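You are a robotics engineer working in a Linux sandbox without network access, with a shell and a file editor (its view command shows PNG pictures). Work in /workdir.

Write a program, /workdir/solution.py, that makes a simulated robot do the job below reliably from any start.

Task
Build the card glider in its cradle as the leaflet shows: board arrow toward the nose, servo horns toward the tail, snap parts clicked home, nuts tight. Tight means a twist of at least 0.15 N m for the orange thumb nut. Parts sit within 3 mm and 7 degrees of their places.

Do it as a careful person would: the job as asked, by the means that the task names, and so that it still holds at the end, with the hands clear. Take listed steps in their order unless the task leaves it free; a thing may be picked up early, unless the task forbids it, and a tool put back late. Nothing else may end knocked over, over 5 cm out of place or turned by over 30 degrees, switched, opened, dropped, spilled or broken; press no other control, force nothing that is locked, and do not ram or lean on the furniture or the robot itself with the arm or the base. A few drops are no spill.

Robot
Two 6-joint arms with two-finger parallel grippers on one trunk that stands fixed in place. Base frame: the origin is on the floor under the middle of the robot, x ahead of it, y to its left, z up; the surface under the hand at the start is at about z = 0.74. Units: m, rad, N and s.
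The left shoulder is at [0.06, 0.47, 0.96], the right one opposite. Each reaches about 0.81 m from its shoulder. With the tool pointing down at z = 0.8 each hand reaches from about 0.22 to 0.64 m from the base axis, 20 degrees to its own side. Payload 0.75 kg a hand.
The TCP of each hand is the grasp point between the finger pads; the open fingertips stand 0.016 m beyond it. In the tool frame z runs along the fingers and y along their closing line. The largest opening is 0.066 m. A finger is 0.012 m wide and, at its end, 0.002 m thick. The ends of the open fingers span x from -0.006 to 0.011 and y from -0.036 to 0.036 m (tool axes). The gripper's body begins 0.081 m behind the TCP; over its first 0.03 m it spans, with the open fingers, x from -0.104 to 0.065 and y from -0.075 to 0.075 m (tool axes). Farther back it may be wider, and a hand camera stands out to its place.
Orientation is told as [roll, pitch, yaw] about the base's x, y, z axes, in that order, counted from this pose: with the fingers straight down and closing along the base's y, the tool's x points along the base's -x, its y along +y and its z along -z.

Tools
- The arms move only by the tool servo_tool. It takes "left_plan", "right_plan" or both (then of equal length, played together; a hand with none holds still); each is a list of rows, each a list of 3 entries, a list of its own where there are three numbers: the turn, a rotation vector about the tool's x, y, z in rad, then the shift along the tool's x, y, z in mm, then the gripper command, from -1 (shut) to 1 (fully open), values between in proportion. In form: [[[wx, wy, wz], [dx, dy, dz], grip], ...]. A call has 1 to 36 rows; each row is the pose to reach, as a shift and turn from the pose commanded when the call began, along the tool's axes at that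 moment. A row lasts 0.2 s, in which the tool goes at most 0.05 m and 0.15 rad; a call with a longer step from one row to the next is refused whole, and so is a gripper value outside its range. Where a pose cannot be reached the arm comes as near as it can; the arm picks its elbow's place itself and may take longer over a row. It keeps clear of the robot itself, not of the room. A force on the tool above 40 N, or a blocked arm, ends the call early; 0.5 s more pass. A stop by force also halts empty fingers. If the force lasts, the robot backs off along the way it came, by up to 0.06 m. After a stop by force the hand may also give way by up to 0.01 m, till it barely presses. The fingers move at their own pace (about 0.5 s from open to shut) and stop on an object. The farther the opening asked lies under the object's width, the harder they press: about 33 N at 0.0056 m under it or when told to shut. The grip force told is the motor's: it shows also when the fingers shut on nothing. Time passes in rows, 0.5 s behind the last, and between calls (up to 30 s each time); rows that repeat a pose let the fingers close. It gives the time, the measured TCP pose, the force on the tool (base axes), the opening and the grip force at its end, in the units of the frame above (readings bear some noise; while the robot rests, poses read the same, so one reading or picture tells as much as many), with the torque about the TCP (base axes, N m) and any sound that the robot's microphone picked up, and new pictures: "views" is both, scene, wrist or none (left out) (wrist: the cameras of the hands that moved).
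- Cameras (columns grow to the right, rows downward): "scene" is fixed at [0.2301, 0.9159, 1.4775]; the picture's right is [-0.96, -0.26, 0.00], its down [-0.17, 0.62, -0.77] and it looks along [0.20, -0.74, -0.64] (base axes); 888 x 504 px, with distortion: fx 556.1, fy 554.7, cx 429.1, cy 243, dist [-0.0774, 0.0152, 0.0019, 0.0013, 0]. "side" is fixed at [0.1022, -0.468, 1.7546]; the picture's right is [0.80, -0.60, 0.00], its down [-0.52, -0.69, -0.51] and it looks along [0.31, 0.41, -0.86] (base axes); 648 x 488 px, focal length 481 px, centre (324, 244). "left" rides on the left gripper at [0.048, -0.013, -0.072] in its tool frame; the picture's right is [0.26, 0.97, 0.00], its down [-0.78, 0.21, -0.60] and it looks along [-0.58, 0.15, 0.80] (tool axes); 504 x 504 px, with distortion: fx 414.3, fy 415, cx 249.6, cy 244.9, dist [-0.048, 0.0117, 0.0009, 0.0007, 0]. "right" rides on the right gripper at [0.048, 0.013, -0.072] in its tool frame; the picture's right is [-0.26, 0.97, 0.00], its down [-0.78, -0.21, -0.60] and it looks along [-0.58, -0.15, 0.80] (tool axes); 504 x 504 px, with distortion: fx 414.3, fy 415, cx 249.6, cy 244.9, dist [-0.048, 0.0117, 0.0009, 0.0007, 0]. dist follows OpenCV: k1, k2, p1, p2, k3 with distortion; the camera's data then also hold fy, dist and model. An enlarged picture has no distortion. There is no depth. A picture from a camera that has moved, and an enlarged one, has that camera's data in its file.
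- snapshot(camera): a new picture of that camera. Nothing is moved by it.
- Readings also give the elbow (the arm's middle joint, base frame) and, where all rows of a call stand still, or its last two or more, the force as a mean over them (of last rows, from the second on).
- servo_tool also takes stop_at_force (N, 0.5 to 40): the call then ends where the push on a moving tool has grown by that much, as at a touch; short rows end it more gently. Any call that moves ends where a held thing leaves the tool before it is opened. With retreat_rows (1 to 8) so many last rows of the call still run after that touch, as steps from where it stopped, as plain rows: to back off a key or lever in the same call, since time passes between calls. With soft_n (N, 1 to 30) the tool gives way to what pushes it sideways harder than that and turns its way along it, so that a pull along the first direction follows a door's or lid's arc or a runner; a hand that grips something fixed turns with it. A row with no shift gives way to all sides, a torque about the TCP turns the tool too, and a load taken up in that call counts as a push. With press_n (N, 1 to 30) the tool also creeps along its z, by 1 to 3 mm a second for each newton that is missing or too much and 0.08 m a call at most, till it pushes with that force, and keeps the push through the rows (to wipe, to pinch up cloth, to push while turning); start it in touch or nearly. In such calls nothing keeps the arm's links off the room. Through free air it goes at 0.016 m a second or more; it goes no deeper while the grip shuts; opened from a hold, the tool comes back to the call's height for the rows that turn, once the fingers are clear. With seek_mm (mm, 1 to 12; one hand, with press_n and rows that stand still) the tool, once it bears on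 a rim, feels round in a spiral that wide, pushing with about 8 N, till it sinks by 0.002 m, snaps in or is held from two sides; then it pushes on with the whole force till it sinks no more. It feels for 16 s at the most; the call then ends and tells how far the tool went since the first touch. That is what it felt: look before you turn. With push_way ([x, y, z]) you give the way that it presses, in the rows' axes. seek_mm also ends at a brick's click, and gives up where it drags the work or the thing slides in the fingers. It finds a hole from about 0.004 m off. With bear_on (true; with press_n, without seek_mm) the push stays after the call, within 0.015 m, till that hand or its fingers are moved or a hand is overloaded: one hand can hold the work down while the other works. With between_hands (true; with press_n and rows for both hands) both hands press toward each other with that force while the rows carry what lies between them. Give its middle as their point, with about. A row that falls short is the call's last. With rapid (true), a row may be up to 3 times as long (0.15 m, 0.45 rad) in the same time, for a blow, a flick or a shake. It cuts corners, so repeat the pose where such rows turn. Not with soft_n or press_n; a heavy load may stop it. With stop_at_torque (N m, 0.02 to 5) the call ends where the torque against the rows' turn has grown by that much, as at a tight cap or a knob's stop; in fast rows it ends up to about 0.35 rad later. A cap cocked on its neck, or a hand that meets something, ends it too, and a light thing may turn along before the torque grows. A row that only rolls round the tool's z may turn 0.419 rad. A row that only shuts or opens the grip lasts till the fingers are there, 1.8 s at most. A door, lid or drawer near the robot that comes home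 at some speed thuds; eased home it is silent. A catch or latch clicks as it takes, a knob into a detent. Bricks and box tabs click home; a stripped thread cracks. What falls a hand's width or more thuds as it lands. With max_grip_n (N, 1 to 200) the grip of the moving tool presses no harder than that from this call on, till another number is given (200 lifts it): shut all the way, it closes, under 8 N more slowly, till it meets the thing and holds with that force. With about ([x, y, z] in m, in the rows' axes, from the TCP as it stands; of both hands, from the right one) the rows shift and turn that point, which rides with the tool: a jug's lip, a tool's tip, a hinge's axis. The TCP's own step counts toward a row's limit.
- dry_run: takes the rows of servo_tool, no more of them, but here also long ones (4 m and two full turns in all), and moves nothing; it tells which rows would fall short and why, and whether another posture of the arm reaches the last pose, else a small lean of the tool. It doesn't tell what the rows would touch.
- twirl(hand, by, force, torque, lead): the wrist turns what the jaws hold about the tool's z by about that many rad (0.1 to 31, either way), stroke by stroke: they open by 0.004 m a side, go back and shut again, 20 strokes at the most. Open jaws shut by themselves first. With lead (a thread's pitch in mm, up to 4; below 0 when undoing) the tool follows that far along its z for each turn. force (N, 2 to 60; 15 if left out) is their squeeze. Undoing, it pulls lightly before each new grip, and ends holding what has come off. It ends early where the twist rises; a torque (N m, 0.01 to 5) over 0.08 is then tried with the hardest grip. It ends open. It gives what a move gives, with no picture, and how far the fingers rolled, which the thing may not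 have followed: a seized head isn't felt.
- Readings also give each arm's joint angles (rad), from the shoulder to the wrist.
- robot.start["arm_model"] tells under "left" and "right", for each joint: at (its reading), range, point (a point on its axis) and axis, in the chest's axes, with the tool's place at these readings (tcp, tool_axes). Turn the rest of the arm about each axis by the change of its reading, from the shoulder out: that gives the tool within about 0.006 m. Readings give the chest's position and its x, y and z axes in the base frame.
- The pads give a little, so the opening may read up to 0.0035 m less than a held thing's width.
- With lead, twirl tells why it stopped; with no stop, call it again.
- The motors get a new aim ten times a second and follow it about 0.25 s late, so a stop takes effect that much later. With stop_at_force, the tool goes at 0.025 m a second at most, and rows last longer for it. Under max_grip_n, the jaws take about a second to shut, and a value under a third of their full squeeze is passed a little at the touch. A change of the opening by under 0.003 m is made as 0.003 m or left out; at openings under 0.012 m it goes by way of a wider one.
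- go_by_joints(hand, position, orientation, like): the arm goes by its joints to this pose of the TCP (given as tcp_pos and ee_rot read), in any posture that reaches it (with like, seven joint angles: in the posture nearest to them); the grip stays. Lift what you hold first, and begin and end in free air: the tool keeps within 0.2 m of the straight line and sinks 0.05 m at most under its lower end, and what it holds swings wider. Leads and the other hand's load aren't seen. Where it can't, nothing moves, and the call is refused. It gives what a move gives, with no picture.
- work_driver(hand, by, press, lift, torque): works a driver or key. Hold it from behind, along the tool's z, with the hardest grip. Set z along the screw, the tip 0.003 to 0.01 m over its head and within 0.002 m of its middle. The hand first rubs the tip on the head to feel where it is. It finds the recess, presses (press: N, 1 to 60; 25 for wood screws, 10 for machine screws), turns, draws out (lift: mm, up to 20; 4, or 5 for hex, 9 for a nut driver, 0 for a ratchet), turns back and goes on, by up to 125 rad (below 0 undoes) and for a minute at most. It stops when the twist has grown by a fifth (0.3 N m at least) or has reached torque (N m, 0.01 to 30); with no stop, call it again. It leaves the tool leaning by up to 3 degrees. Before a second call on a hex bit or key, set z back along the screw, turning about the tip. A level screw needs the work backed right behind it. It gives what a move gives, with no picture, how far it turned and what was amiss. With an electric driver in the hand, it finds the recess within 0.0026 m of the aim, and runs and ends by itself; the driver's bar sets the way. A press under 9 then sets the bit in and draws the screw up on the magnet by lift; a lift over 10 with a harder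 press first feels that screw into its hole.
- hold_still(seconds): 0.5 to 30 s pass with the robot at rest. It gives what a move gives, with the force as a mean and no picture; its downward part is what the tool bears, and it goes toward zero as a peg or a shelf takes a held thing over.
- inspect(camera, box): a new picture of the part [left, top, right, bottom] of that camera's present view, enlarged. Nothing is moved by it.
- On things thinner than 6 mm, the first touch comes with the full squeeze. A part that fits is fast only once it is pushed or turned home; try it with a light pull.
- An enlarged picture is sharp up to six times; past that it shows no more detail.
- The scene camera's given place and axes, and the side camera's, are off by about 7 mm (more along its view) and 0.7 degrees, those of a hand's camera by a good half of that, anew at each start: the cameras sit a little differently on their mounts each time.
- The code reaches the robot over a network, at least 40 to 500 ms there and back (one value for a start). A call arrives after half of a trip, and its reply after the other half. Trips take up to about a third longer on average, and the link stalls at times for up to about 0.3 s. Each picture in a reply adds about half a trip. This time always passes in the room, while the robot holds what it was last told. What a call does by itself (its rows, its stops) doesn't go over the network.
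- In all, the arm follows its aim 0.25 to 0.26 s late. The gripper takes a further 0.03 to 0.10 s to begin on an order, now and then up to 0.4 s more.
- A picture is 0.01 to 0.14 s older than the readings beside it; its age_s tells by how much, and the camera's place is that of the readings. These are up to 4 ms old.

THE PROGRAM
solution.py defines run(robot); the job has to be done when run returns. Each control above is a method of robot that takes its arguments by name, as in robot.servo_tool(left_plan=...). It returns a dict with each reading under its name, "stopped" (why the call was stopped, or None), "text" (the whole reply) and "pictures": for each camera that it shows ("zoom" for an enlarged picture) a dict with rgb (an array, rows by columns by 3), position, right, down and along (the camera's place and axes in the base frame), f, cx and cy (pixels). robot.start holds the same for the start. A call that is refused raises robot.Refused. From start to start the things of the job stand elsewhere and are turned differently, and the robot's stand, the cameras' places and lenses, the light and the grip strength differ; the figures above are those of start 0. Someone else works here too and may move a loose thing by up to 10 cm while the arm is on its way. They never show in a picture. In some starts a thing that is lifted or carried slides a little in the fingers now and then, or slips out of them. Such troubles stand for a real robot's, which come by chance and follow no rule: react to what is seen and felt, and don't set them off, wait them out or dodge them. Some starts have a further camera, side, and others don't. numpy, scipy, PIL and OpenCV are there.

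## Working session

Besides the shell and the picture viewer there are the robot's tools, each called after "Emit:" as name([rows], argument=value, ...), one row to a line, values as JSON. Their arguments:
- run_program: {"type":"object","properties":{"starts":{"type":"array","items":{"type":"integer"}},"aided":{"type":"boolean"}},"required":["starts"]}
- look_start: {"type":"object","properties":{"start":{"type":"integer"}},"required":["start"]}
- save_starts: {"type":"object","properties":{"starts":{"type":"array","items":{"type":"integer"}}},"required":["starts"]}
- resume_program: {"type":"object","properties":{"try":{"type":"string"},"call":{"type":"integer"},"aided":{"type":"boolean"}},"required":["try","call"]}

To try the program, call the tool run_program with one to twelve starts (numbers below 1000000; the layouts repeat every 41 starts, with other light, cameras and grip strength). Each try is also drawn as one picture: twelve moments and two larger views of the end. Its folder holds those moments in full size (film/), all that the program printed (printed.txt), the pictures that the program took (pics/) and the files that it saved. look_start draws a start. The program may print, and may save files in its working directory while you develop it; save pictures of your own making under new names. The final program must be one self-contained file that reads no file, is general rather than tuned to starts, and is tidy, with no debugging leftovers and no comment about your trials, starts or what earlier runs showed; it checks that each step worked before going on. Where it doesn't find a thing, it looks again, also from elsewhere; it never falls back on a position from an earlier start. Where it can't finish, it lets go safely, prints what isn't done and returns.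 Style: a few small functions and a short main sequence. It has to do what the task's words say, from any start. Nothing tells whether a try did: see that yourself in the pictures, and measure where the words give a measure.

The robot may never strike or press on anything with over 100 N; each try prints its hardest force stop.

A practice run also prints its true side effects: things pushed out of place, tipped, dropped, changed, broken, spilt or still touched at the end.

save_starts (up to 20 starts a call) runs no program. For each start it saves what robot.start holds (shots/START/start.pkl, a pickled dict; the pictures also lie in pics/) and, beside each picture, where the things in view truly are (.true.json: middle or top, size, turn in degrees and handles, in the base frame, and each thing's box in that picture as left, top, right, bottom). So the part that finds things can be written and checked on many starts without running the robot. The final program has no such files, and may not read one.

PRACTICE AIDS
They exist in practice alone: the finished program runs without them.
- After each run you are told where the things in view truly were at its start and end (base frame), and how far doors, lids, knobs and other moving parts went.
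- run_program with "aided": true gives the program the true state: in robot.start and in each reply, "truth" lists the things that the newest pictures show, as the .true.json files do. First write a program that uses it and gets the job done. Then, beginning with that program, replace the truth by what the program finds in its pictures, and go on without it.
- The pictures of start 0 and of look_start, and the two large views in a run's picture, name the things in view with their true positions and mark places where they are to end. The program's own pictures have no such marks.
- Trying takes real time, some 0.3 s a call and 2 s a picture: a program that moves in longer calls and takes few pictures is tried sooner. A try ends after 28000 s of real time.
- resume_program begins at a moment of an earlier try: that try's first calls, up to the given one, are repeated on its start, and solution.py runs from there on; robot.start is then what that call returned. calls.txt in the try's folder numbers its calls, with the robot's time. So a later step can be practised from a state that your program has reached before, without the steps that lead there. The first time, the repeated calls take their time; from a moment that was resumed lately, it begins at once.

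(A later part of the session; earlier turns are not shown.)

View /workdir/tmp/a.png

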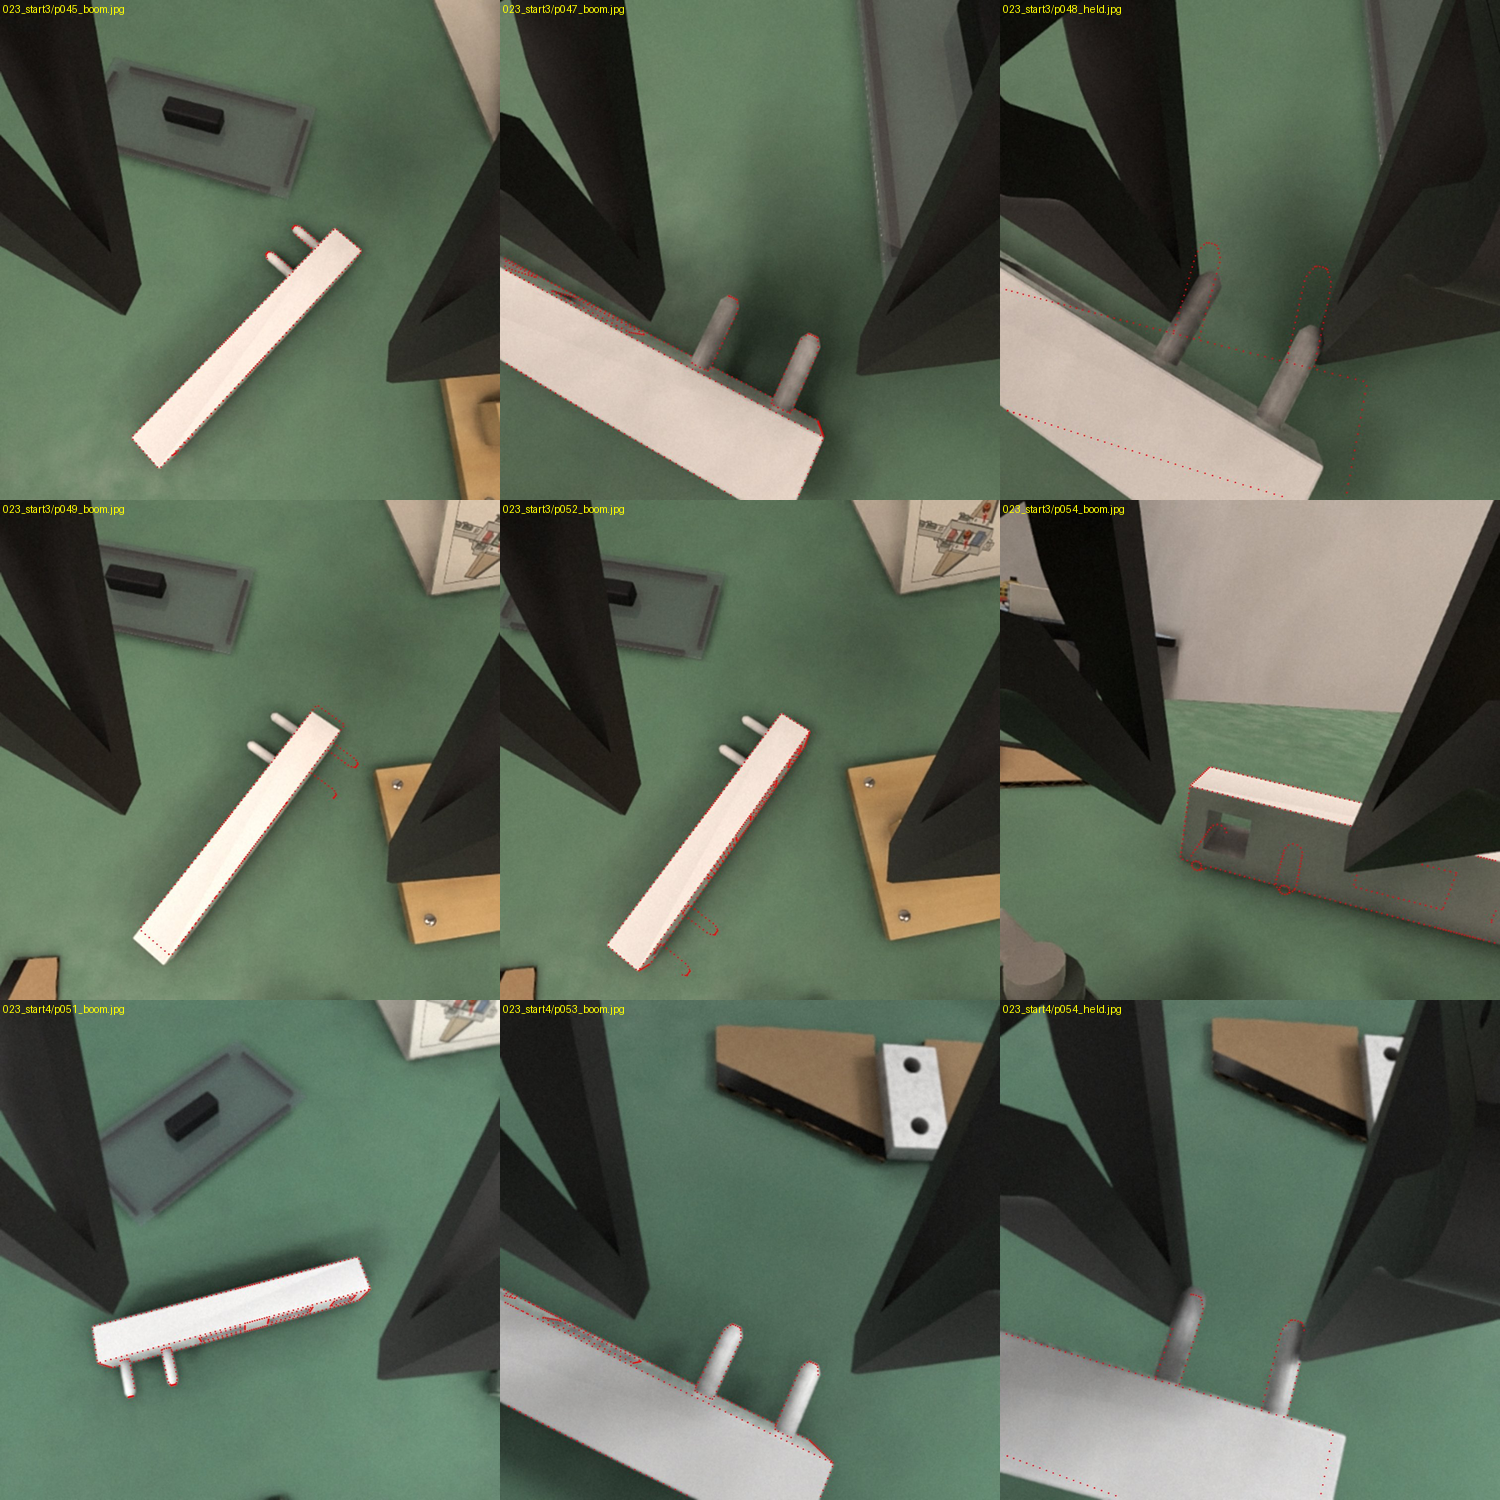

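```bash
cd /workdir; f=runs/023_start3/log.txt; awk '$1>=262' $f | grep -E "PLAN|HEIGHT|FINAL|TROUBLE|>>|push|OFF|cradle|CHECKPOINT [a-z]+ real" | cut -c1-200 | awk '{print}' | sed -n 1,140p
```

```text
 264 p059   544s PLAN boom | left w28 o42 c0.0 lean 0 at [533. 480.] | left w28 o42 c0.2 lean 0 at [461. 231.]
 281 p063   573s cradle left 0.71 594 [0.09 -0.27 -0.28 | -0.16 -0.28 -0.06] prior 1.77
 281 p063   573s OFF [-1.40 -2.25 37.65 | -0.21 -0.48 -0.23]
 283 p064   576s cradle left 0.75 566 [0.60 -0.23 -0.62 | -0.09 -0.20 -0.04] prior 1.77
 283 p064   576s OFF [-3.83 -1.67 18.11 | -0.29 -0.48 0.03]
 297 p064   598s HEIGHT boom 1.67
 298 p064   599s    push 5 [460.94 161.11 769.63] [-6.4, 4.8, 7.3]
 299 p064   601s    push 10 [460.82 161.16 769.32] [0.2, -0.3, 13.7]
 300 p064   602s    >> servo_tool None heard: snap
 300 p064   602s    push 15 [460.6  161.35 768.35] [-4.8, 3.9, 16.3]
 303 p065   606s cradle left 0.66 441 [0.96 -0.15 -0.16 | -0.30 -0.24 0.03] prior 1.77
 303 p065   606s OFF [-0.28 0.52 0.55 | -0.17 0.16 -0.13]
 306 p066   611s cradle left 0.66 1594 [-0.23 0.23 0.04 | -0.13 0.03 -0.05] prior 1.76
 306 p066   611s FINAL boom 0.81 0.81 [0.18 0.20 -0.12 | -0.14 0.18 0.03] [0.18 0.18 -0.12 | -0.19 0.18 0.03]
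 306 p066   611s CHECKPOINT servo real 756 cpu 130
 308 p067   616s PLAN servo | left w13 o27 c0.2 lean 15 at [343. 279.] | left w13 o22 c0.9 lean 15 at [517. 106.]
 325 p071   645s cradle left 0.73 494 [-1.04 -0.54 -0.17 | -0.40 0.28 0.03] prior 1.80
 325 p071   645s OFF [3.52 0.07 46.70 | 0.74 -0.88 0.04]
 327 p072   648s cradle left 0.61 511 [-0.67 0.05 -0.29 | -0.20 0.25 0.02] prior 1.78
 327 p072   648s OFF [-2.14 -1.47 19.52 | -0.85 0.10 0.12]
 335 p072   661s HEIGHT servo 0.57
 337 p073   663s cradle left 0.61 540 [-0.45 -0.21 0.02 | -0.19 0.10 -0.03] prior 1.77
 337 p073   663s OFF [0.52 0.19 0.07 | -0.70 0.42 0.25]
 340 p074   669s cradle left 0.66 901 [-0.63 -0.34 0.43 | -0.34 0.08 -0.05] prior 1.77
 340 p074   669s FINAL servo 0.49 0.48 [0.83 0.16 0.63 | 0.14 -1.26 0.21] [0.60 0.06 1.09 | 0.04 -1.27 0.26]
 340 p074   669s CHECKPOINT servo real 852 cpu 140
 342 p075   673s cradle left 0.69 1111 [0.05 0.36 -0.17 | -0.06 0.13 0.03] prior 1.81
 342 p075   673s PLAN servo | left w13 o27 c0.0 lean 0 at [342. 171.] | left w13 o22 c0.1 lean 0 at [403. 106.]
 357 p079   700s cradle left 0.71 937 [0.13 0.22 0.31 | -0.13 0.08 -0.11] prior 1.75
 357 p079   700s OFF [4.52 1.28 43.74 | 0.39 -0.71 -0.07]
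 359 p080   703s cradle left 0.69 898 [0.12 0.15 0.38 | -0.17 -0.02 -0.05] prior 1.75
 359 p080   703s OFF [1.20 0.93 24.43 | 0.07 -0.25 0.29]
 370 p080   720s HEIGHT servo 0.15
 372 p081   722s cradle left 0.62 878 [0.07 -0.57 0.16 | -0.09 -0.09 -0.13] prior 1.75
 372 p081   722s OFF [0.31 0.30 0.83 | -0.44 0.48 -0.03]
 375 p082   728s cradle left 0.66 1280 [-0.07 0.00 0.31 | -0.09 -0.16 -0.12] prior 1.75
 375 p082   728s FINAL servo 0.49 0.51 [-0.09 0.01 0.16 | 0.07 0.43 0.31] [0.17 -0.20 3.30 | 0.26 -1.51 -0.02]
 375 p082   728s CHECKPOINT servo real 949 cpu 150
 377 p083   733s PLAN servo | left w13 o27 c0.0 lean 8 at [368. 393.] | left w13 o27 c0.1 lean 8 at [461. 198.]
 394 p087   762s cradle left 0.96 109 [-0.67 0.19 -0.84 | -0.28 -0.13 0.14] prior 1.84
 394 p087   762s OFF [6.72 -1.70 43.75 | 0.48 -0.55 -0.21]
 396 p088   766s cradle left 0.96 121 [-0.68 0.42 -0.81 | -0.37 -0.08 0.11] prior 1.81
 396 p088   766s OFF [2.48 -1.81 22.94 | -0.17 -1.53 0.28]
 405 p088   780s HEIGHT servo 0.47
 407 p089   781s cradle left 0.89 150 [-0.27 0.38 -0.71 | -0.55 -0.19 0.19] prior 1.79
 407 p089   781s OFF [0.17 -0.09 0.71 | -0.58 0.21 0.21]
 410 p090   787s cradle left 0.96 185 [-0.74 0.03 -0.82 | -0.01 -0.17 0.01] prior 1.79
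 410 p090   787s FINAL servo 0.56 0.57 [-0.14 -0.06 -0.31 | 0.10 -0.76 0.51] [0.04 -0.04 -0.21 | 0.12 -0.94 0.55]
 410 p090   787s CHECKPOINT servo real 1043 cpu 159
 413 p091   794s cradle left 0.69 477 [-0.85 -0.47 -0.13 | -0.30 0.06 -0.12] prior 1.76
 413 p091   794s PLAN servo | left w13 o27 c0.7 lean 23 at [581. 142.] | left w13 o27 c0.9 lean 23 at [461. 242.]
 432 p095   830s cradle left 0.97 80 [-0.69 0.21 -0.77 | 0.01 -0.11 0.06] prior 1.84
 432 p095   830s OFF [1.63 -3.58 40.66 | -0.71 -0.61 0.83]
 434 p096   833s cradle left 0.97 78 [-0.57 -0.15 -0.83 | -0.00 -0.15 0.03] prior 1.82
 434 p096   833s OFF [-0.62 -2.58 21.36 | -0.33 0.09 -0.56]
 449 p096   856s HEIGHT servo -0.55
 451 p097   858s cradle left 0.97 77 [-0.48 -0.25 -0.54 | -0.01 -0.11 -0.00] prior 1.82
 451 p097   858s OFF [0.53 0.10 0.13 | -0.36 -0.50 0.01]
 454 p098   862s cradle left 0.97 154 [-0.56 -0.07 -0.40 | -0.08 -0.19 0.00] prior 1.79
 454 p098   862s FINAL servo 0.60 0.60 [0.38 0.29 -0.24 | -0.00 0.24 -0.00] [0.30 0.24 -0.51 | -0.02 0.39 -0.05]
 454 p098   862s CHECKPOINT tailplane real 1155 cpu 167
 456 p099   868s PLAN tailplane | left w22 o36 c0.1 lean 8 at [352. 570.] | left w22 o36 c0.2 lean 8 at [461. 291.]
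 475 p103   902s cradle left 0.73 449 [-0.57 0.05 -0.09 | -0.11 0.04 -0.07] prior 1.77
 475 p103   902s OFF [4.06 1.31 47.92 | 0.34 -0.86 0.07]
 477 p104   905s cradle left 0.71 337 [-0.65 -0.24 -0.11 | -0.05 0.08 -0.02] prior 1.77
 477 p104   905s OFF [-0.32 -0.87 23.31 | 0.04 -1.37 0.18]
 485 p104   918s HEIGHT tailplane -0.77
 487 p105   920s cradle left 0.67 219 [-0.11 0.10 0.53 | 0.10 -0.25 0.04] prior 1.77
 487 p105   920s OFF [0.45 -0.51 0.43 | -0.54 0.21 0.24]
 490 p106   925s cradle left 0.69 982 [-0.53 0.50 -0.36 | -0.04 0.09 0.07] prior 1.76
 490 p106   925s FINAL tailplane 0.80 0.80 [0.51 0.10 -0.02 | 0.13 -0.04 -0.15] [0.53 0.10 -0.05 | 0.11 -0.03 -0.16]
 490 p106   925s CHECKPOINT fin real 1256 cpu 177
 492 p107   930s PLAN fin | left w44 o58 c0.2 lean 15 at [296. 394.] | left w44 o58 c0.2 lean 15 at [412. 476.] | left w44 o58 c1.6 lean 45 at [412. 476.] | left w44 o58 c1.7 lean 45 at [452. 585.] | 
 519 p111   980s PLAN fin | left w44 o58 c0.1 lean 1 at [415. 469.] | left w44 o58 c0.0 lean 0 at [452. 616.] | left w44 o58 c1.6 lean 45 at [452. 616.] | left w44 o58 c1.7 lean 45 at [452. 585.] | le
 543 p115  1026s PLAN fin | left w44 o58 c1.6 lean 45 at [454. 613.] | left w44 o58 c1.7 lean 45 at [452. 585.] | left w18 o32 c0.2 lean 8 at [452. 585.] | left w18 o32 c0.0 lean 0 at [461. 291.]
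 568 p119  1077s PLAN fin | left w18 o32 c0.0 lean 0 at [454. 580.] | left w18 o32 c0.0 lean 0 at [461. 291.]
 586 p123  1106s cradle left 0.76 346 [-0.60 0.06 -0.19 | -0.00 0.09 -0.03] prior 1.76
 586 p123  1106s OFF [3.24 -1.42 38.85 | 0.10 -1.43 0.26]
 588 p124  1110s cradle left 0.73 251 [-0.43 0.16 -0.21 | 0.02 0.09 -0.04] prior 1.76
 588 p124  1110s OFF [2.13 -2.46 16.99 | -0.25 -0.86 0.36]
 598 p124  1126s HEIGHT fin 2.03
 599 p124  1127s    >> servo_tool None heard: snap
 599 p124  1127s    push 5 [461.76 291.34 802.88] [-0.6, 0.9, 7.9]
 602 p125  1130s cradle left 0.69 227 [-0.58 -0.04 0.16 | -0.30 0.04 -0.04] prior 1.76
 602 p125  1130s OFF [0.12 0.24 1.74 | 0.16 -0.89 0.78]
 605 p126  1136s cradle left 0.70 1145 [-0.28 0.17 -0.42 | -0.10 0.03 0.04] prior 1.75
 605 p126  1136s FINAL fin 0.63 0.63 [0.17 0.09 0.11 | -0.58 0.11 0.70] [0.17 0.09 0.14 | -0.59 0.09 0.72]
 608 p127  1145s cradle right 0.62 417 [0.25 0.05 -0.20 | -0.22 0.30 0.19] prior 1.86
 608 p127  1145s PLAN left wing | right w28 o42 c0.5 lean 23 at [ 554. -109.] | right w28 o42 c0.4 lean 23 at [ 286. -105.] | left w60 o66 c0.8 lean 23 at [ 286. -105.] | left w60 o66 c1.8 lean 23 at 
 638 p131  1199s PLAN left wing | left w60 o66 c0.8 lean 22 at [ 289. -103.] | left w60 o66 c1.8 lean 23 at [517.  43.]
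 661 p135  1243s cradle left 0.64 586 [0.27 0.40 0.33 | 0.13 -0.24 -0.12] prior 1.77
 661 p135  1243s OFF [1.51 3.76 49.47 | -0.09 -0.52 0.21]
 663 p136  1246s cradle left 0.67 511 [0.11 0.17 0.45 | 0.20 -0.20 -0.25] prior 1.76
 663 p136  1246s OFF [-0.97 0.68 26.38 | -0.34 -0.60 0.23]
 672 p136  1260s HEIGHT left wing 0.52
 674 p137  1262s cradle left 0.60 436 [-0.01 -0.02 0.27 | 0.15 -0.05 -0.26] prior 1.76
 674 p137  1262s OFF [0.58 0.61 3.40 | -0.46 -0.12 0.37]
 677 p138  1267s cradle left 0.56 1028 [-0.22 0.05 0.26 | 0.07 -0.12 -0.18] prior 1.76
 677 p138  1267s FINAL left wing 0.85 0.85 [0.34 0.40 -0.26 | 0.46 -0.37 0.11] [0.34 0.41 -0.30 | 0.53 -0.43 0.12]
 681 p139  1278s PLAN right wing | right w60 o66 c1.5 lean 30 at [ 435. -144.] | right w60 o66 c2.4 lean 30 at [402.  44.]
 685 p141  1286s TROUBLE the right wing is not where it was
 685 p141  1286s CHECKPOINT trouble real 1761 cpu 236
 690 p143  1296s PLAN right wing | right w60 o66 c1.1 lean 30 at [ 484. -141.] | right w60 o66 c2.4 lean 30 at [402.  44.]
 710 p147  1330s cradle right 0.56 132 [0.11 -1.06 0.01 | 0.11 0.21 -0.11] prior 1.87
 710 p147  1330s OFF [-3.12 -0.50 48.90 | 0.06 -0.08 0.43]
 712 p148  1334s cradle right 0.69 305 [0.21 -0.67 0.11 | -0.17 0.33 -0.25] prior 1.82
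 712 p148  1334s OFF [1.23 -0.29 24.72 | 0.33 -0.66 0.23]
 724 p148  1353s HEIGHT right wing 0.62
 726 p149  1354s cradle right 0.52 463 [-0.16 -0.33 0.14 | -0.08 0.10 -0.01] prior 1.80
 726 p149  1354s OFF [0.21 0.27 0.95 | 0.32 0.04 -0.36]
 729 p150  1360s cradle right 0.56 846 [-0.10 -0.38 0.14 | -0.08 0.23 -0.05] prior 1.79
 729 p150  1360s FINAL right wing 0.74 0.74 [-0.48 0.35 0.03 | 0.07 0.04 0.12] [-0.49 0.35 0.03 | 0.08 0.06 0.14]
 729 p150  1360s CHECKPOINT nut real 1875 cpu 247
 731 p151  1366s PLAN nut | right w24 o38 c1.1 lean 37 at [ 547. -309.] | right w24 o38 c2.6 lean 38 at [517.  28.]
 750 p155  1396s cradle right 0.56 731 [-0.28 -1.52 -0.44 | -0.29 -0.04 0.20] prior 1.86
 750 p155  1396s OFF [1.39 0.32 36.76 | -0.34 -0.03 -0.04]
 752 p156  1400s cradle right 0.52 672 [-0.11 -0.72 -0.11 | -0.11 0.14 0.16] prior 1.81
 752 p156  1400s OFF [-1.02 0.19 14.62 | 0.20 0.18 -0.16]
 758 p156  1410s HEIGHT nut 8.12
 760 p157  1412s cradle right 0.49 652 [0.08 -0.06 -0.33 | -0.03 0.11 -0.03] prior 1.79
 760 p157  1412s OFF [-0.03 -0.04 9.06 | 0.38 0.10 0.24]
 763 p158  1417s cradle right 0.57 985 [0.24 -0.36 -0.26 | -0.16 0.05 0.02] prior 1.78
 763 p158  1417s FINAL nut 0.74 0.74 [-0.13 -0.20 0.23 | 0.19 0.01 -0.08] [-0.28 -0.15 0.56 | 0.43 0.37 -0.26]
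 774 p159  1444s    >> servo_tool stopped in row 9 (left hand): the arm was blocked (hand on something outside); the commanded pose is now the measured one 
 775 p159  1445s TROUBLE the left arm was stopped on its way
 775 p159  1445s CHECKPOINT trouble real 1983 cpu 257
 783 p160  1461s    >> servo_tool stopped in row 9 (left hand): the force on the tool passed its limit at 40 N (the readings are from after the stop); the commanded pose is now the measured one 
 784 p160  1462s TROUBLE the left arm was stopped on its way
 784 p160  1462s CHECKPOINT trouble real 2010 cpu 258
 788 p161  1469s TROUBLE the nut is not on its stud
 788 p161  1469s CHECKPOINT trouble real 2019 cpu 259
 791 p161  1477s CHECKPOINT end real 2025 cpu 259
```

```bash
cd /workdir; f=runs/023_start3/log.txt; awk '$1>=763' $f | cut -c1-220; dev/m 2 700 runs/023_start3/ov/p158_final.jpg runs/023_start3/ov/p159_nut.jpg runs/023_start3/ov/p160_nut.jpg runs/023_start3/ov/p161_nut.jpg; grep -n "^77[0-9]\|^78[0-5]" runs/023_start3/calls.txt | cut -c1-150
```

```text
 763 p158  1417s cradle right 0.57 985 [0.24 -0.36 -0.26 | -0.16 0.05 0.02] prior 1.78
 763 p158  1417s FINAL nut 0.74 0.74 [-0.13 -0.20 0.23 | 0.19 0.01 -0.08] [-0.28 -0.15 0.56 | 0.43 0.37 -0.26]
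 763 p158  1417s stroke left 13 30.00 [-0.88 0.97 0.90 | 25.15 57.15 -64.64] [-0.62 0.95 0.94 | -31.77 55.10 65.75]
 764 p158  1419s swing right False 0 35.45
 765 p158  1423s swing left False 0 20.70
 767 p159  1429s nut 0.72 [-0.74 0.86 6.62 | 0.03 0.10 0.07]
 769 p159  1433s    leg [2.89 4.94 -3.64 | 0.05 0.29 0.79] twist 0.00 [14.5, -13.3, -5.9] [0.24, 0.13, -0.04]
 770 p159  1435s    leg [1.92 0.17 0.19 | -0.31 0.34 0.33] twist -0.00 [-17.3, 12.0, 3.2] [-0.02, -0.28, 0.09]
 771 p159  1438s    leg [0.98 -1.48 0.40 | -0.24 0.31 0.02] twist -0.06 [-13.3, 16.9, 1.7] [-0.19, -0.1, -0.09]
 772 p159  1440s    leg [-1.06 0.11 -3.55 | 0.21 0.38 0.21] twist 0.01 [13.1, -13.3, -7.6] [0.1, 0.03, -0.05]
 773 p159  1442s    leg [1.46 0.58 0.81 | -0.19 0.21 0.25] twist 0.01 [-18.3, 11.7, 3.5] [0.01, -0.27, 0.11]
 774 p159  1444s    >> servo_tool stopped in row 9 (left hand): the arm was blocked (hand on something outside); the commanded pose is now the measured one 
 775 p159  1445s TROUBLE the left arm was stopped on its way
 775 p159  1445s CHECKPOINT trouble real 1983 cpu 257
 776 p159  1447s stroke left 13 30.00 [-0.88 0.97 0.90 | 25.15 57.15 -64.64] [-0.62 0.95 0.94 | -31.77 55.10 65.75]
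 777 p159  1448s swing left False 35 12.81
 779 p160  1453s nut 0.72 [-0.84 0.42 7.02 | 0.01 0.16 0.01]
 781 p160  1456s    leg [3.37 6.83 -4.11 | 0.32 0.21 0.82] twist 0.03 [12.2, -9.8, -0.9] [0.33, 0.17, 0.03]
 782 p160  1458s    leg [6.61 7.22 -5.57 | 0.32 -0.22 1.05] twist -0.01 [-11.3, 7.0, 2.6] [-0.06, -0.4, 0.15]
 783 p160  1461s    >> servo_tool stopped in row 9 (left hand): the force on the tool passed its limit at 40 N (the readings are from after the stop); the commanded pose is now the measured one 
 784 p160  1462s TROUBLE the left arm was stopped on its way
 784 p160  1462s CHECKPOINT trouble real 2010 cpu 258
 785 p160  1464s stroke left 13 30.00 [-0.88 0.97 0.90 | 25.15 57.15 -64.64] [-0.62 0.95 0.94 | -31.77 55.10 65.75]
 786 p160  1465s swing left False 35 8.16
 788 p161  1469s nut 0.14 [1.04 2.37 3.82 | -0.07 0.04 0.00]
 788 p161  1469s TROUBLE the nut is not on its stud
 788 p161  1469s CHECKPOINT trouble real 2019 cpu 259
 788 p161  1469s swing left False 35 19.29
 790 p161  1476s swing right False 0 50.00
 791 p161  1477s CHECKPOINT end real 2025 cpu 259
770:770 1434.8 s servo_tool
771:771 1438.0 s servo_tool
772:772 1440.1 s servo_tool
773:773 1442.1 s servo_tool
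774:774 1444.4 s servo_tool
775:775 1445.3 s go_by_joints
776:776 1447.1 s servo_tool
777:777 1448.5 s servo_tool
778:778 1451.9 s servo_tool
779:779 1452.8 s servo_tool
780:780 1454.5 s servo_tool
781:781 1456.5 s servo_tool
782:782 1458.5 s servo_tool
783:783 1461.0 s servo_tool
784:784 1461.8 s go_by_joints
785:785 1463.6 s servo_tool
```

View /workdir/tmp/a.png

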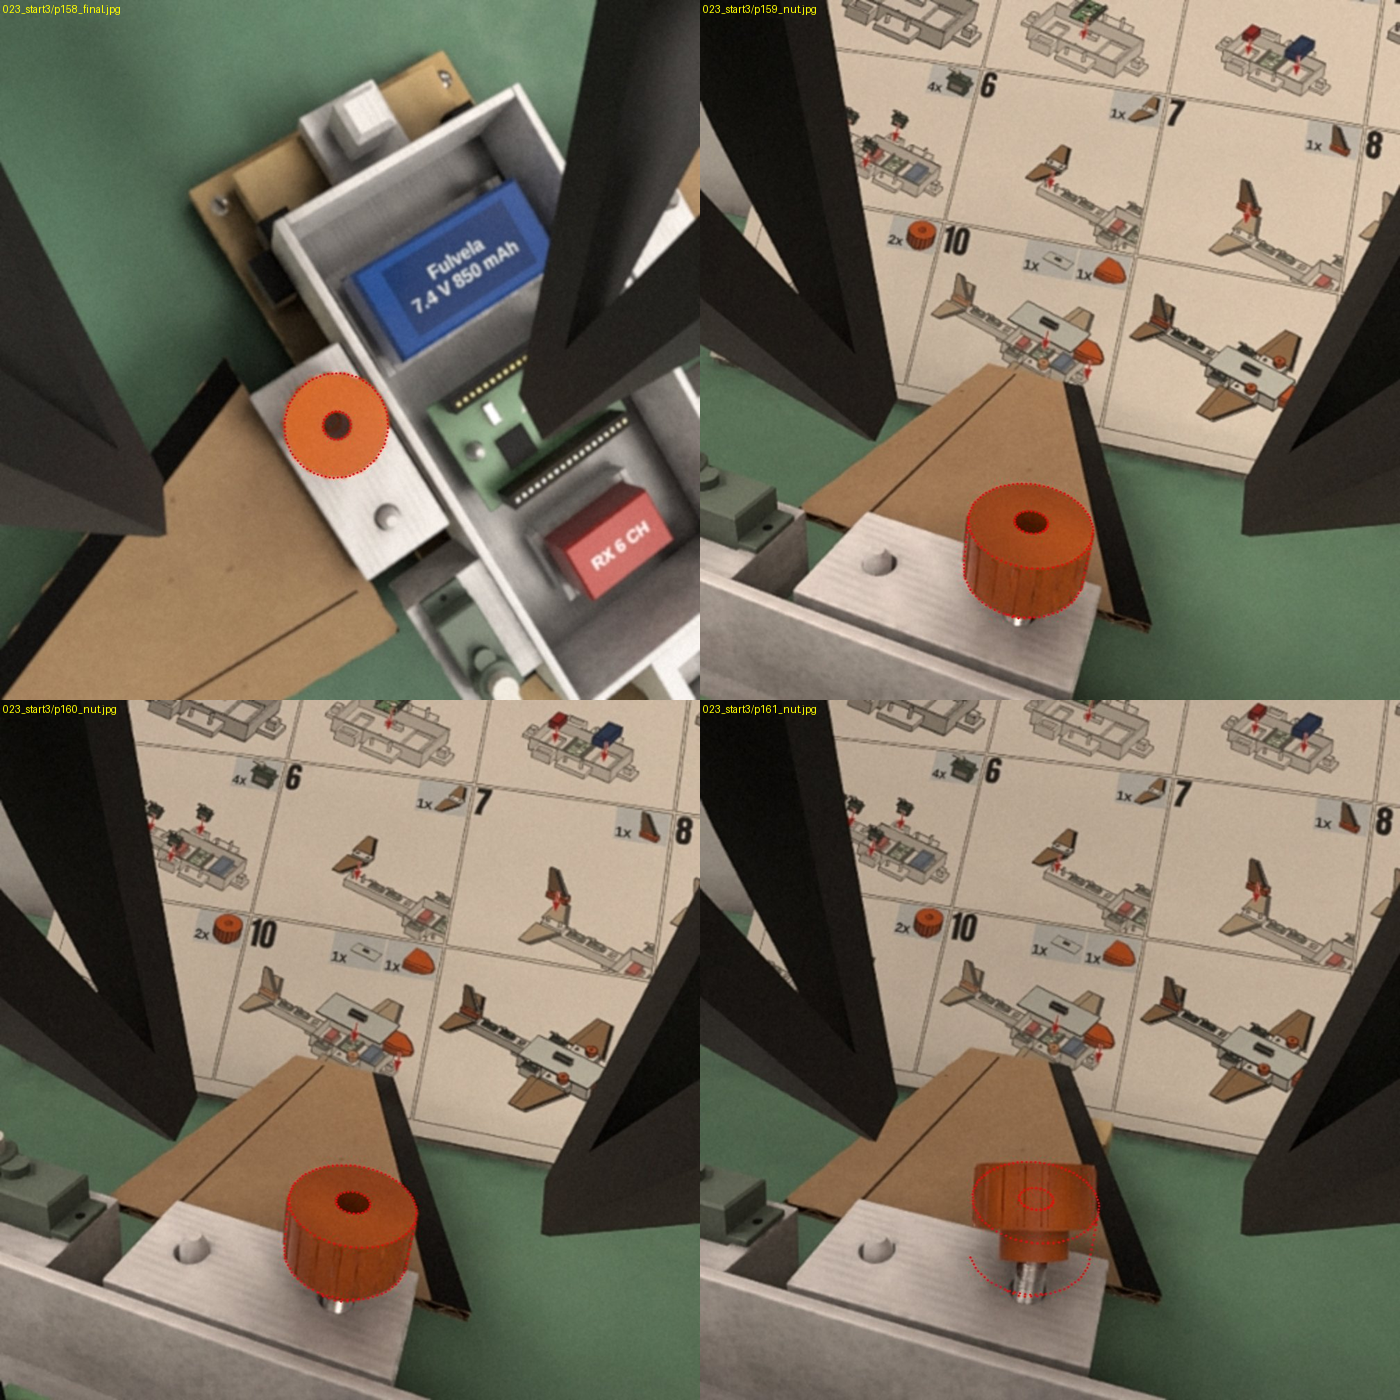

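```bash
cd /workdir; f=runs/023_start5/log.txt; awk '($1>=60 && $1<=82) || ($1>=500 && $1<=512) || ($1>=1015 && $1<=1042)' $f | grep -v "close\|swing" | cut -c1-200;  awk '($1>=575 && $1<=650)' $f | grep -v "close\|swing\|cradle" | cut -c1-150 | awk '/lower/{n++; if(n%3)next} {print}'
```

```text
  62 p027   180s again board 0.70 [3.46 -1.14 -0.48 | -0.71 0.28 0.71]
  62 p027   180s leaning 0.64 0.64 [0.07 -0.12 -0.12 | -0.10 -0.03 -0.05] truth [ 4.23  0.01 -1.72 -0.25  0.28]
  62 p027   180s again left wing 0.00 [-240.76 585.73 -743.10 | -0.21 -0.27 -46.28]
  62 p027   180s PLAN board | right w40 o59 c13.2 lean 38 at [626. -55.] | right w40 o54 c1.1 lean 37 at [ 470. -300.] | right w40 o54 c0.4 lean 23 at [ 470. -300.] | right w40 o54 c1.0 lean 23 at [41
  65 p028   193s again board 0.69 [-0.23 0.82 0.94 | 0.35 -0.16 0.30]
  67 p029   196s again board 0.77 [0.28 -0.12 -0.09 | -0.08 -0.02 -0.10]
  70 p029   200s shut 41.30 40 [0.26 0.17 0.60 | 0.03 -0.14 0.01]
  72 p030   202s held board 0.09 0.16 507 [2.11 -1.34 5.14 | 1.30 2.02 -0.71]
  72 p030   202s TROUBLE the board sits badly in the fingers
  72 p030   202s CHECKPOINT trouble real 289 cpu 82
  77 p030   219s    down [2.65 1.10 8.73 | 0.28 -0.36 -0.18] [-6.2, -4.0, 5.3]
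  78 p030   220s    down [2.70 0.78 4.68 | 0.25 -0.15 -0.16] [4.9, 2.6, 2.7]
  79 p030   221s    down [0.90 0.47 2.39 | 0.06 0.21 0.01] [-1.4, -0.6, 4.4]
  80 p030   223s    down [0.87 0.16 1.46 | 0.04 0.43 -0.02] [-4.3, -2.4, 4.7]
  81 p030   224s    down [0.87 0.36 0.56 | -0.05 0.26 0.12] [-2.9, -1.1, 4.9]
  82 p030   226s    down [0.46 0.45 -1.83 | -0.00 0.24 0.13] [-4.8, -2.5, 5.8]
 506 p112   961s shut 42.90 44 [-0.10 1.06 0.84 | 0.40 0.17 0.31]
 508 p113   963s held fin 0.65 0.65 294 [0.11 -0.11 0.98 | 0.93 -0.25 0.37]
 508 p113   963s TROUBLE no clear way for the left arm
 508 p113   963s CHECKPOINT trouble real 1402 cpu 196
 512 p113   976s    down [-1.35 -2.49 4.48 | -0.89 -0.16 0.09] [1.8, -0.9, 5.0]
1016 p170  1939s again nut 0.77 [0.26 0.10 -1.11 | -0.27 0.33 -1.15]
1027 p170  1956s shut 21.00 24 [-1.99 1.90 0.49 | 2.90 -0.07 0.05]
1029 p171  1958s held nut 0.18 0.22 120 [-0.74 1.12 -0.47 | 0.15 0.12 -0.03]
1029 p171  1958s TROUBLE the nut sits badly in the fingers
1029 p171  1958s CHECKPOINT trouble real 3323 cpu 282
1032 p171  1966s    down [7.21 -4.08 8.19 | -0.88 0.50 2.97] [1.6, 1.4, 4.9]
1033 p171  1967s    down [4.29 -4.56 5.57 | -0.79 1.32 1.49] [-0.9, -0.9, 2.2]
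1034 p171  1969s    down [1.94 -3.26 4.27 | -0.40 1.85 0.45] [-1.2, -1.6, 5.4]
1035 p171  1970s    down [2.21 -2.74 4.08 | 0.11 1.99 0.16] [1.3, -0.1, 9.9]
1036 p171  1972s    down [2.84 -1.91 3.88 | 0.23 1.88 0.17] [1.8, -1.0, 10.5]
1041 p172  1980s again nut 0.41 [-4.83 -8.98 0.66 | -0.04 -0.10 0.10]
1041 p172  1980s TROUBLE the nut is not where it was
1041 p172  1980s CHECKPOINT trouble real 3346 cpu 284
 577 p123  1091s    lower [-0.60 0.15 9.05 | -0.17 -0.19 0.01] lead 10 [-5.8, 3.1, 3.6]
 580 p123  1095s    lower [1.02 -1.13 3.22 | -0.27 -0.25 0.03] lead 13 [-8.3, 5.8, 6.7]
 582 p123  1098s    wiggle
 583 p123  1106s    lower [2.41 -1.14 3.22 | -0.00 -0.60 -0.10] lead 19 [-5.1, 3.5, 9.3]
 585 p123  1109s    wiggle
 586 p123  1116s    lower [0.05 0.50 3.00 | 0.26 0.30 -0.42] lead 10 [-1.2, 1.3, 7.5]
 586 p123  1116s HEIGHT fin 3.00
 587 p123  1118s    push 5 [414.08 239.66 803.8 ] [7.6, -4.4, 5.8]
 588 p123  1119s    push 10 [414.13 239.52 803.51] [8.3, -4.9, 10.4]
 589 p123  1120s    push 15 [413.91 239.55 803.22] [6.7, -3.7, 16.6]
 590 p123  1122s    push 20 [413.85 239.72 802.93] [7.1, -3.2, 20.2]
 591 p123  1123s    push 24 [413.61 240.07 802.73] [4.4, -3.2, 22.7]
 592 p123  1125s    push 27 [413.34 240.39 802.54] [3.7, -2.6, 27.2]
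 593 p123  1126s    push 30 [413.03 240.77 802.04] [11.6, -7.6, 31.5]
 595 p124  1128s boom 0.13 119 [0.03 -2.12 -0.66 | 0.21 0.26 -0.20]
 595 p124  1128s held fin 0.47 0.50 500 [-0.03 0.14 0.03 | -1.73 0.97 0.18]
 595 p124  1128s OFF [-0.80 -0.55 1.90 | -2.19 -3.37 0.49]
 597 p125  1132s boom 0.14 105 [0.31 -1.34 -1.40 | 0.15 0.65 -0.38]
 597 p125  1132s held fin 0.52 0.52 503 [-0.01 0.01 0.21 | 0.13 0.22 0.06]
 597 p125  1132s OFF [1.76 0.89 19.48 | 0.48 -0.89 -0.26]
 599 p126  1135s boom 0.13 106 [0.08 -1.45 -0.80 | 0.18 0.56 -0.50]
 599 p126  1135s held fin 0.52 0.52 502 [-0.02 0.01 -0.01 | 0.04 -0.03 -0.03]
 599 p126  1135s OFF [1.78 1.10 19.66 | 0.30 -0.62 -0.29]
 599 p126  1135s CHECKPOINT lined up real 1678 cpu 220
 601 p126  1140s    lower [0.00 -0.29 12.68 | 0.32 0.36 0.10] lead 4 [-9.5, 6.2, 1.9]
 604 p126  1144s    lower [0.61 -1.00 9.67 | 0.21 0.36 0.11] lead 7 [-4.6, 2.7, 3.0]
 607 p126  1148s    lower [0.75 -0.69 3.02 | 0.41 0.57 -0.21] lead 14 [-3.5, 3.4, 7.3]
 608 p126  1150s HEIGHT fin 2.92
 609 p126  1151s    push 5 [415.46 238.46 803.73] [6.7, -5.0, 9.2]
 610 p126  1153s    push 10 [415.62 238.43 803.54] [7.4, -4.8, 12.7]
 611 p126  1154s    push 15 [415.61 238.45 803.44] [6.4, -2.6, 18.2]
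 612 p126  1156s    push 20 [415.5  238.55 803.15] [7.1, -3.0, 21.1]
 613 p126  1157s    push 24 [415.38 238.79 802.75] [9.1, -4.7, 25.5]
 614 p126  1158s    push 27 [415.44 239.   802.46] [4.6, -2.6, 29.1]
 615 p126  1160s    push 30 [415.21 239.19 802.37] [7.7, -4.4, 31.2]
 617 p127  1162s boom 0.12 114 [-0.70 -2.06 -2.30 | 0.12 0.56 -0.21]
 617 p127  1162s held fin 0.49 0.49 502 [0.15 0.00 0.10 | -0.25 1.15 -0.17]
 617 p127  1162s OFF [0.54 0.32 2.29 | -1.12 -3.67 0.33]
 619 p128  1166s boom 0.13 109 [0.90 -1.96 -0.58 | 0.16 0.28 -0.19]
 619 p128  1166s held fin 0.50 0.50 506 [-0.04 0.00 0.03 | 0.07 -0.02 0.04]
 619 p128  1166s OFF [2.78 -0.40 19.57 | 0.41 -0.45 -0.18]
 621 p129  1169s boom 0.11 109 [-0.64 -1.25 -1.01 | 0.16 0.43 -0.71]
 621 p129  1169s held fin 0.51 0.51 506 [-0.03 -0.01 -0.02 | 0.06 -0.04 0.03]
 621 p129  1169s OFF [1.09 0.65 19.95 | 0.20 -0.24 -0.25]
 621 p129  1169s CHECKPOINT lined up real 1743 cpu 224
 622 p129  1172s    lower [1.69 -1.78 17.14 | -0.29 -0.31 -0.25] lead 10 [-3.5, 2.0, 3.3]
 625 p129  1176s    lower [-0.74 1.29 16.20 | 0.42 0.59 0.15] lead 6 [-7.7, 6.2, 0.7]
 628 p129  1180s    lower [-0.24 1.11 14.19 | 0.42 0.58 0.15] lead 6 [-5.5, 4.1, 1.6]
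 631 p129  1185s    lower [0.56 0.25 14.10 | 0.19 0.36 -0.09] lead 6 [-4.0, 3.1, 1.8]
 634 p129  1189s    lower [0.10 -1.32 11.49 | -0.08 0.59 -0.07] lead 10 [-3.5, 2.6, 3.1]
 637 p129  1193s    lower [0.76 -0.13 3.22 | 0.34 0.63 -0.16] lead 14 [0.1, 0.4, 5.4]
 638 p129  1195s HEIGHT fin 2.92
 639 p129  1196s    push 5 [415.33 238.67 803.83] [8.7, -4.8, 7.8]
 640 p129  1198s    push 10 [415.14 238.62 803.53] [3.2, -1.1, 9.3]
 641 p129  1199s    push 15 [414.77 238.83 803.34] [8.0, -5.4, 15.8]
 642 p129  1200s    push 20 [414.58 238.94 803.14] [2.9, -1.3, 19.8]
 643 p129  1202s    push 24 [414.46 239.27 802.75] [1.1, 0.1, 24.4]
 644 p129  1203s    push 27 [414.21 239.49 802.46] [0.5, 0.4, 27.5]
 645 p129  1204s    push 30 [414.41 239.78 801.97] [11.6, -6.1, 32.4]
 647 p130  1207s boom 0.12 115 [-0.62 -1.63 -1.75 | 0.11 0.73 -0.53]
 647 p130  1207s held fin 0.47 0.47 506 [0.15 0.06 0.24 | -0.62 1.29 -0.01]
 647 p130  1207s OFF [0.26 0.44 2.04 | -2.60 -4.00 1.41]
 648 p130  1210s TROUBLE the fin does not go into its seat
 648 p130  1210s CHECKPOINT trouble real 1814 cpu 226
```

```bash
cd /workdir; f=runs/023_start5/log.txt; awk '($1>=648 && $1<=800)' $f | grep -E "PLAN|HEIGHT|FINAL|push|>>|OFF|boom" | cut -c1-200;  awk '($1>=1008 && $1<=1030)' $f | cut -c1-150; cd runs/023_start5/ov; ../../../dev/m 3 500 p029_board.jpg p030_held.jpg p123_boom.jpg p124_held.jpg p130_held.jpg p169_nut.jpg p170_nut.jpg p171_held.jpg p172_nut.jpg
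```

```text
 660 p131  1231s PLAN fin | left w18 o32 c0.0 lean 1 at [453. 317.] | left w18 o32 c0.0 lean 0 at [414. 239.]
 679 p135  1263s boom 0.62 93 [1.16 -2.64 -0.34 | 0.00 0.12 0.50]
 679 p135  1263s OFF [0.85 4.13 39.43 | 0.63 -2.13 0.09]
 681 p136  1266s boom 0.57 109 [0.92 -2.39 -0.96 | 0.12 0.46 0.94]
 681 p136  1266s OFF [0.74 0.04 18.97 | -0.13 -0.80 -0.76]
 691 p136  1288s    >> servo_tool None heard: snap
 698 p136  1310s HEIGHT fin 2.95
 701 p137  1313s boom 0.51 141 [0.95 -1.92 -0.19 | 0.20 0.26 1.00]
 701 p137  1313s OFF [2.38 0.15 2.80 | -2.06 -2.25 -0.09]
 704 p138  1318s boom 0.44 266 [2.35 -2.12 0.55 | 0.30 0.09 0.85]
 704 p138  1318s FINAL fin 0.44 0.57 [1.85 0.89 0.77 | -2.71 -1.04 0.29] [1.29 0.76 2.54 | -3.17 -1.53 0.16]
 707 p139  1327s PLAN left wing | right w28 o42 c0.2 lean 7 at [ 596. -229.] | right w28 o42 c0.0 lean 8 at [ 396. -409.] | right w60 o66 c0.8 lean 23 at [ 396. -409.] | right w60 o66 c1.8 lean 23 at 
 735 p143  1380s PLAN left wing | right w60 o66 c1.4 lean 23 at [ 397. -408.] | right w60 o66 c1.8 lean 23 at [472.  -9.]
 752 p147  1409s OFF [-4.00 -0.40 48.27 | -1.73 -0.45 0.70]
 754 p148  1412s OFF [-1.11 1.52 31.29 | -0.43 -0.06 0.34]
 780 p148  1450s HEIGHT left wing 0.89
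 782 p149  1452s OFF [-1.34 -0.35 1.08 | 0.60 -0.66 0.26]
 785 p150  1458s FINAL left wing 0.83 0.84 [-1.10 -0.15 0.41 | 0.59 -0.61 0.34] [-1.10 -0.16 0.46 | 0.58 -0.68 0.34]
 787 p151  1464s PLAN right wing | right w60 o66 c0.4 lean 0 at [ 327. -143.] | right w60 o66 c0.1 lean 0 at [356.  -9.]
 798 p155  1483s OFF [-1.17 0.47 48.47 | 0.26 -0.10 0.22]
 800 p156  1486s OFF [0.61 1.18 28.05 | 0.17 -0.21 0.18]
1008 p167  1924s    >> servo_tool None right hand out of reach, approached as far as the arm can: row 1 (row 1: the arm can't take that pose from this
1009 p167  1925s CHECKPOINT nut real 3292 cpu 279
1009 p167  1925s swing right False 0 29.83
1011 p168  1929s again nut 0.59 [2.69 -1.00 2.71 | -0.27 0.52 -179.75]
1011 p168  1929s leaning 0.79 0.80 [-0.83 -1.17 -1.27 | -3.28 2.41 0.06] truth [ 3.16 -2.35  2.01  3.39  0.15]
1011 p168  1929s PLAN nut | right w24 o38 c0.1 lean 7 at [ 283. -320.] | right w24 o38 c0.1 lean 8 at [357. -24.]
1011 p168  1929s swing right False 0 32.56
1014 p169  1936s again nut 0.62 [-0.40 -1.91 -0.66 | 0.24 -0.65 -0.38]
1016 p170  1939s again nut 0.77 [0.26 0.10 -1.11 | -0.27 0.33 -1.15]
1017 p170  1942s    close [12.58 -9.14 9.09 | -0.59 0.62 2.86] [2.1, 0.7, 5.9]
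1018 p170  1943s    close [7.80 -4.76 7.49 | 0.38 1.50 0.94] [1.1, -0.7, 3.1]
1019 p170  1945s    close [3.17 -3.13 7.25 | 0.22 2.33 0.65] [2.0, 0.3, 1.9]
1020 p170  1946s    close [1.40 -1.89 7.05 | 0.47 2.69 0.03] [-0.2, 0.1, 1.8]
1022 p170  1949s    close [11.65 -7.72 9.02 | -0.78 0.78 3.08] [1.2, 2.0, 4.8]
1023 p170  1950s    close [6.55 -5.11 6.81 | -0.12 1.60 1.64] [-1.0, 0.2, 11.5]
1024 p170  1952s    close [2.60 -4.45 2.17 | -0.01 2.51 0.53] [-0.7, -0.2, 4.6]
1025 p170  1953s    close [2.10 -3.81 0.57 | 0.11 2.49 0.25] [0.2, -0.4, 5.6]
1027 p170  1956s shut 21.00 24 [-1.99 1.90 0.49 | 2.90 -0.07 0.05]
1029 p171  1958s held nut 0.18 0.22 120 [-0.74 1.12 -0.47 | 0.15 0.12 -0.03]
1029 p171  1958s TROUBLE the nut sits badly in the fingers
1029 p171  1958s CHECKPOINT trouble real 3323 cpu 282
1030 p171  1960s swing right False 0 30.00
```

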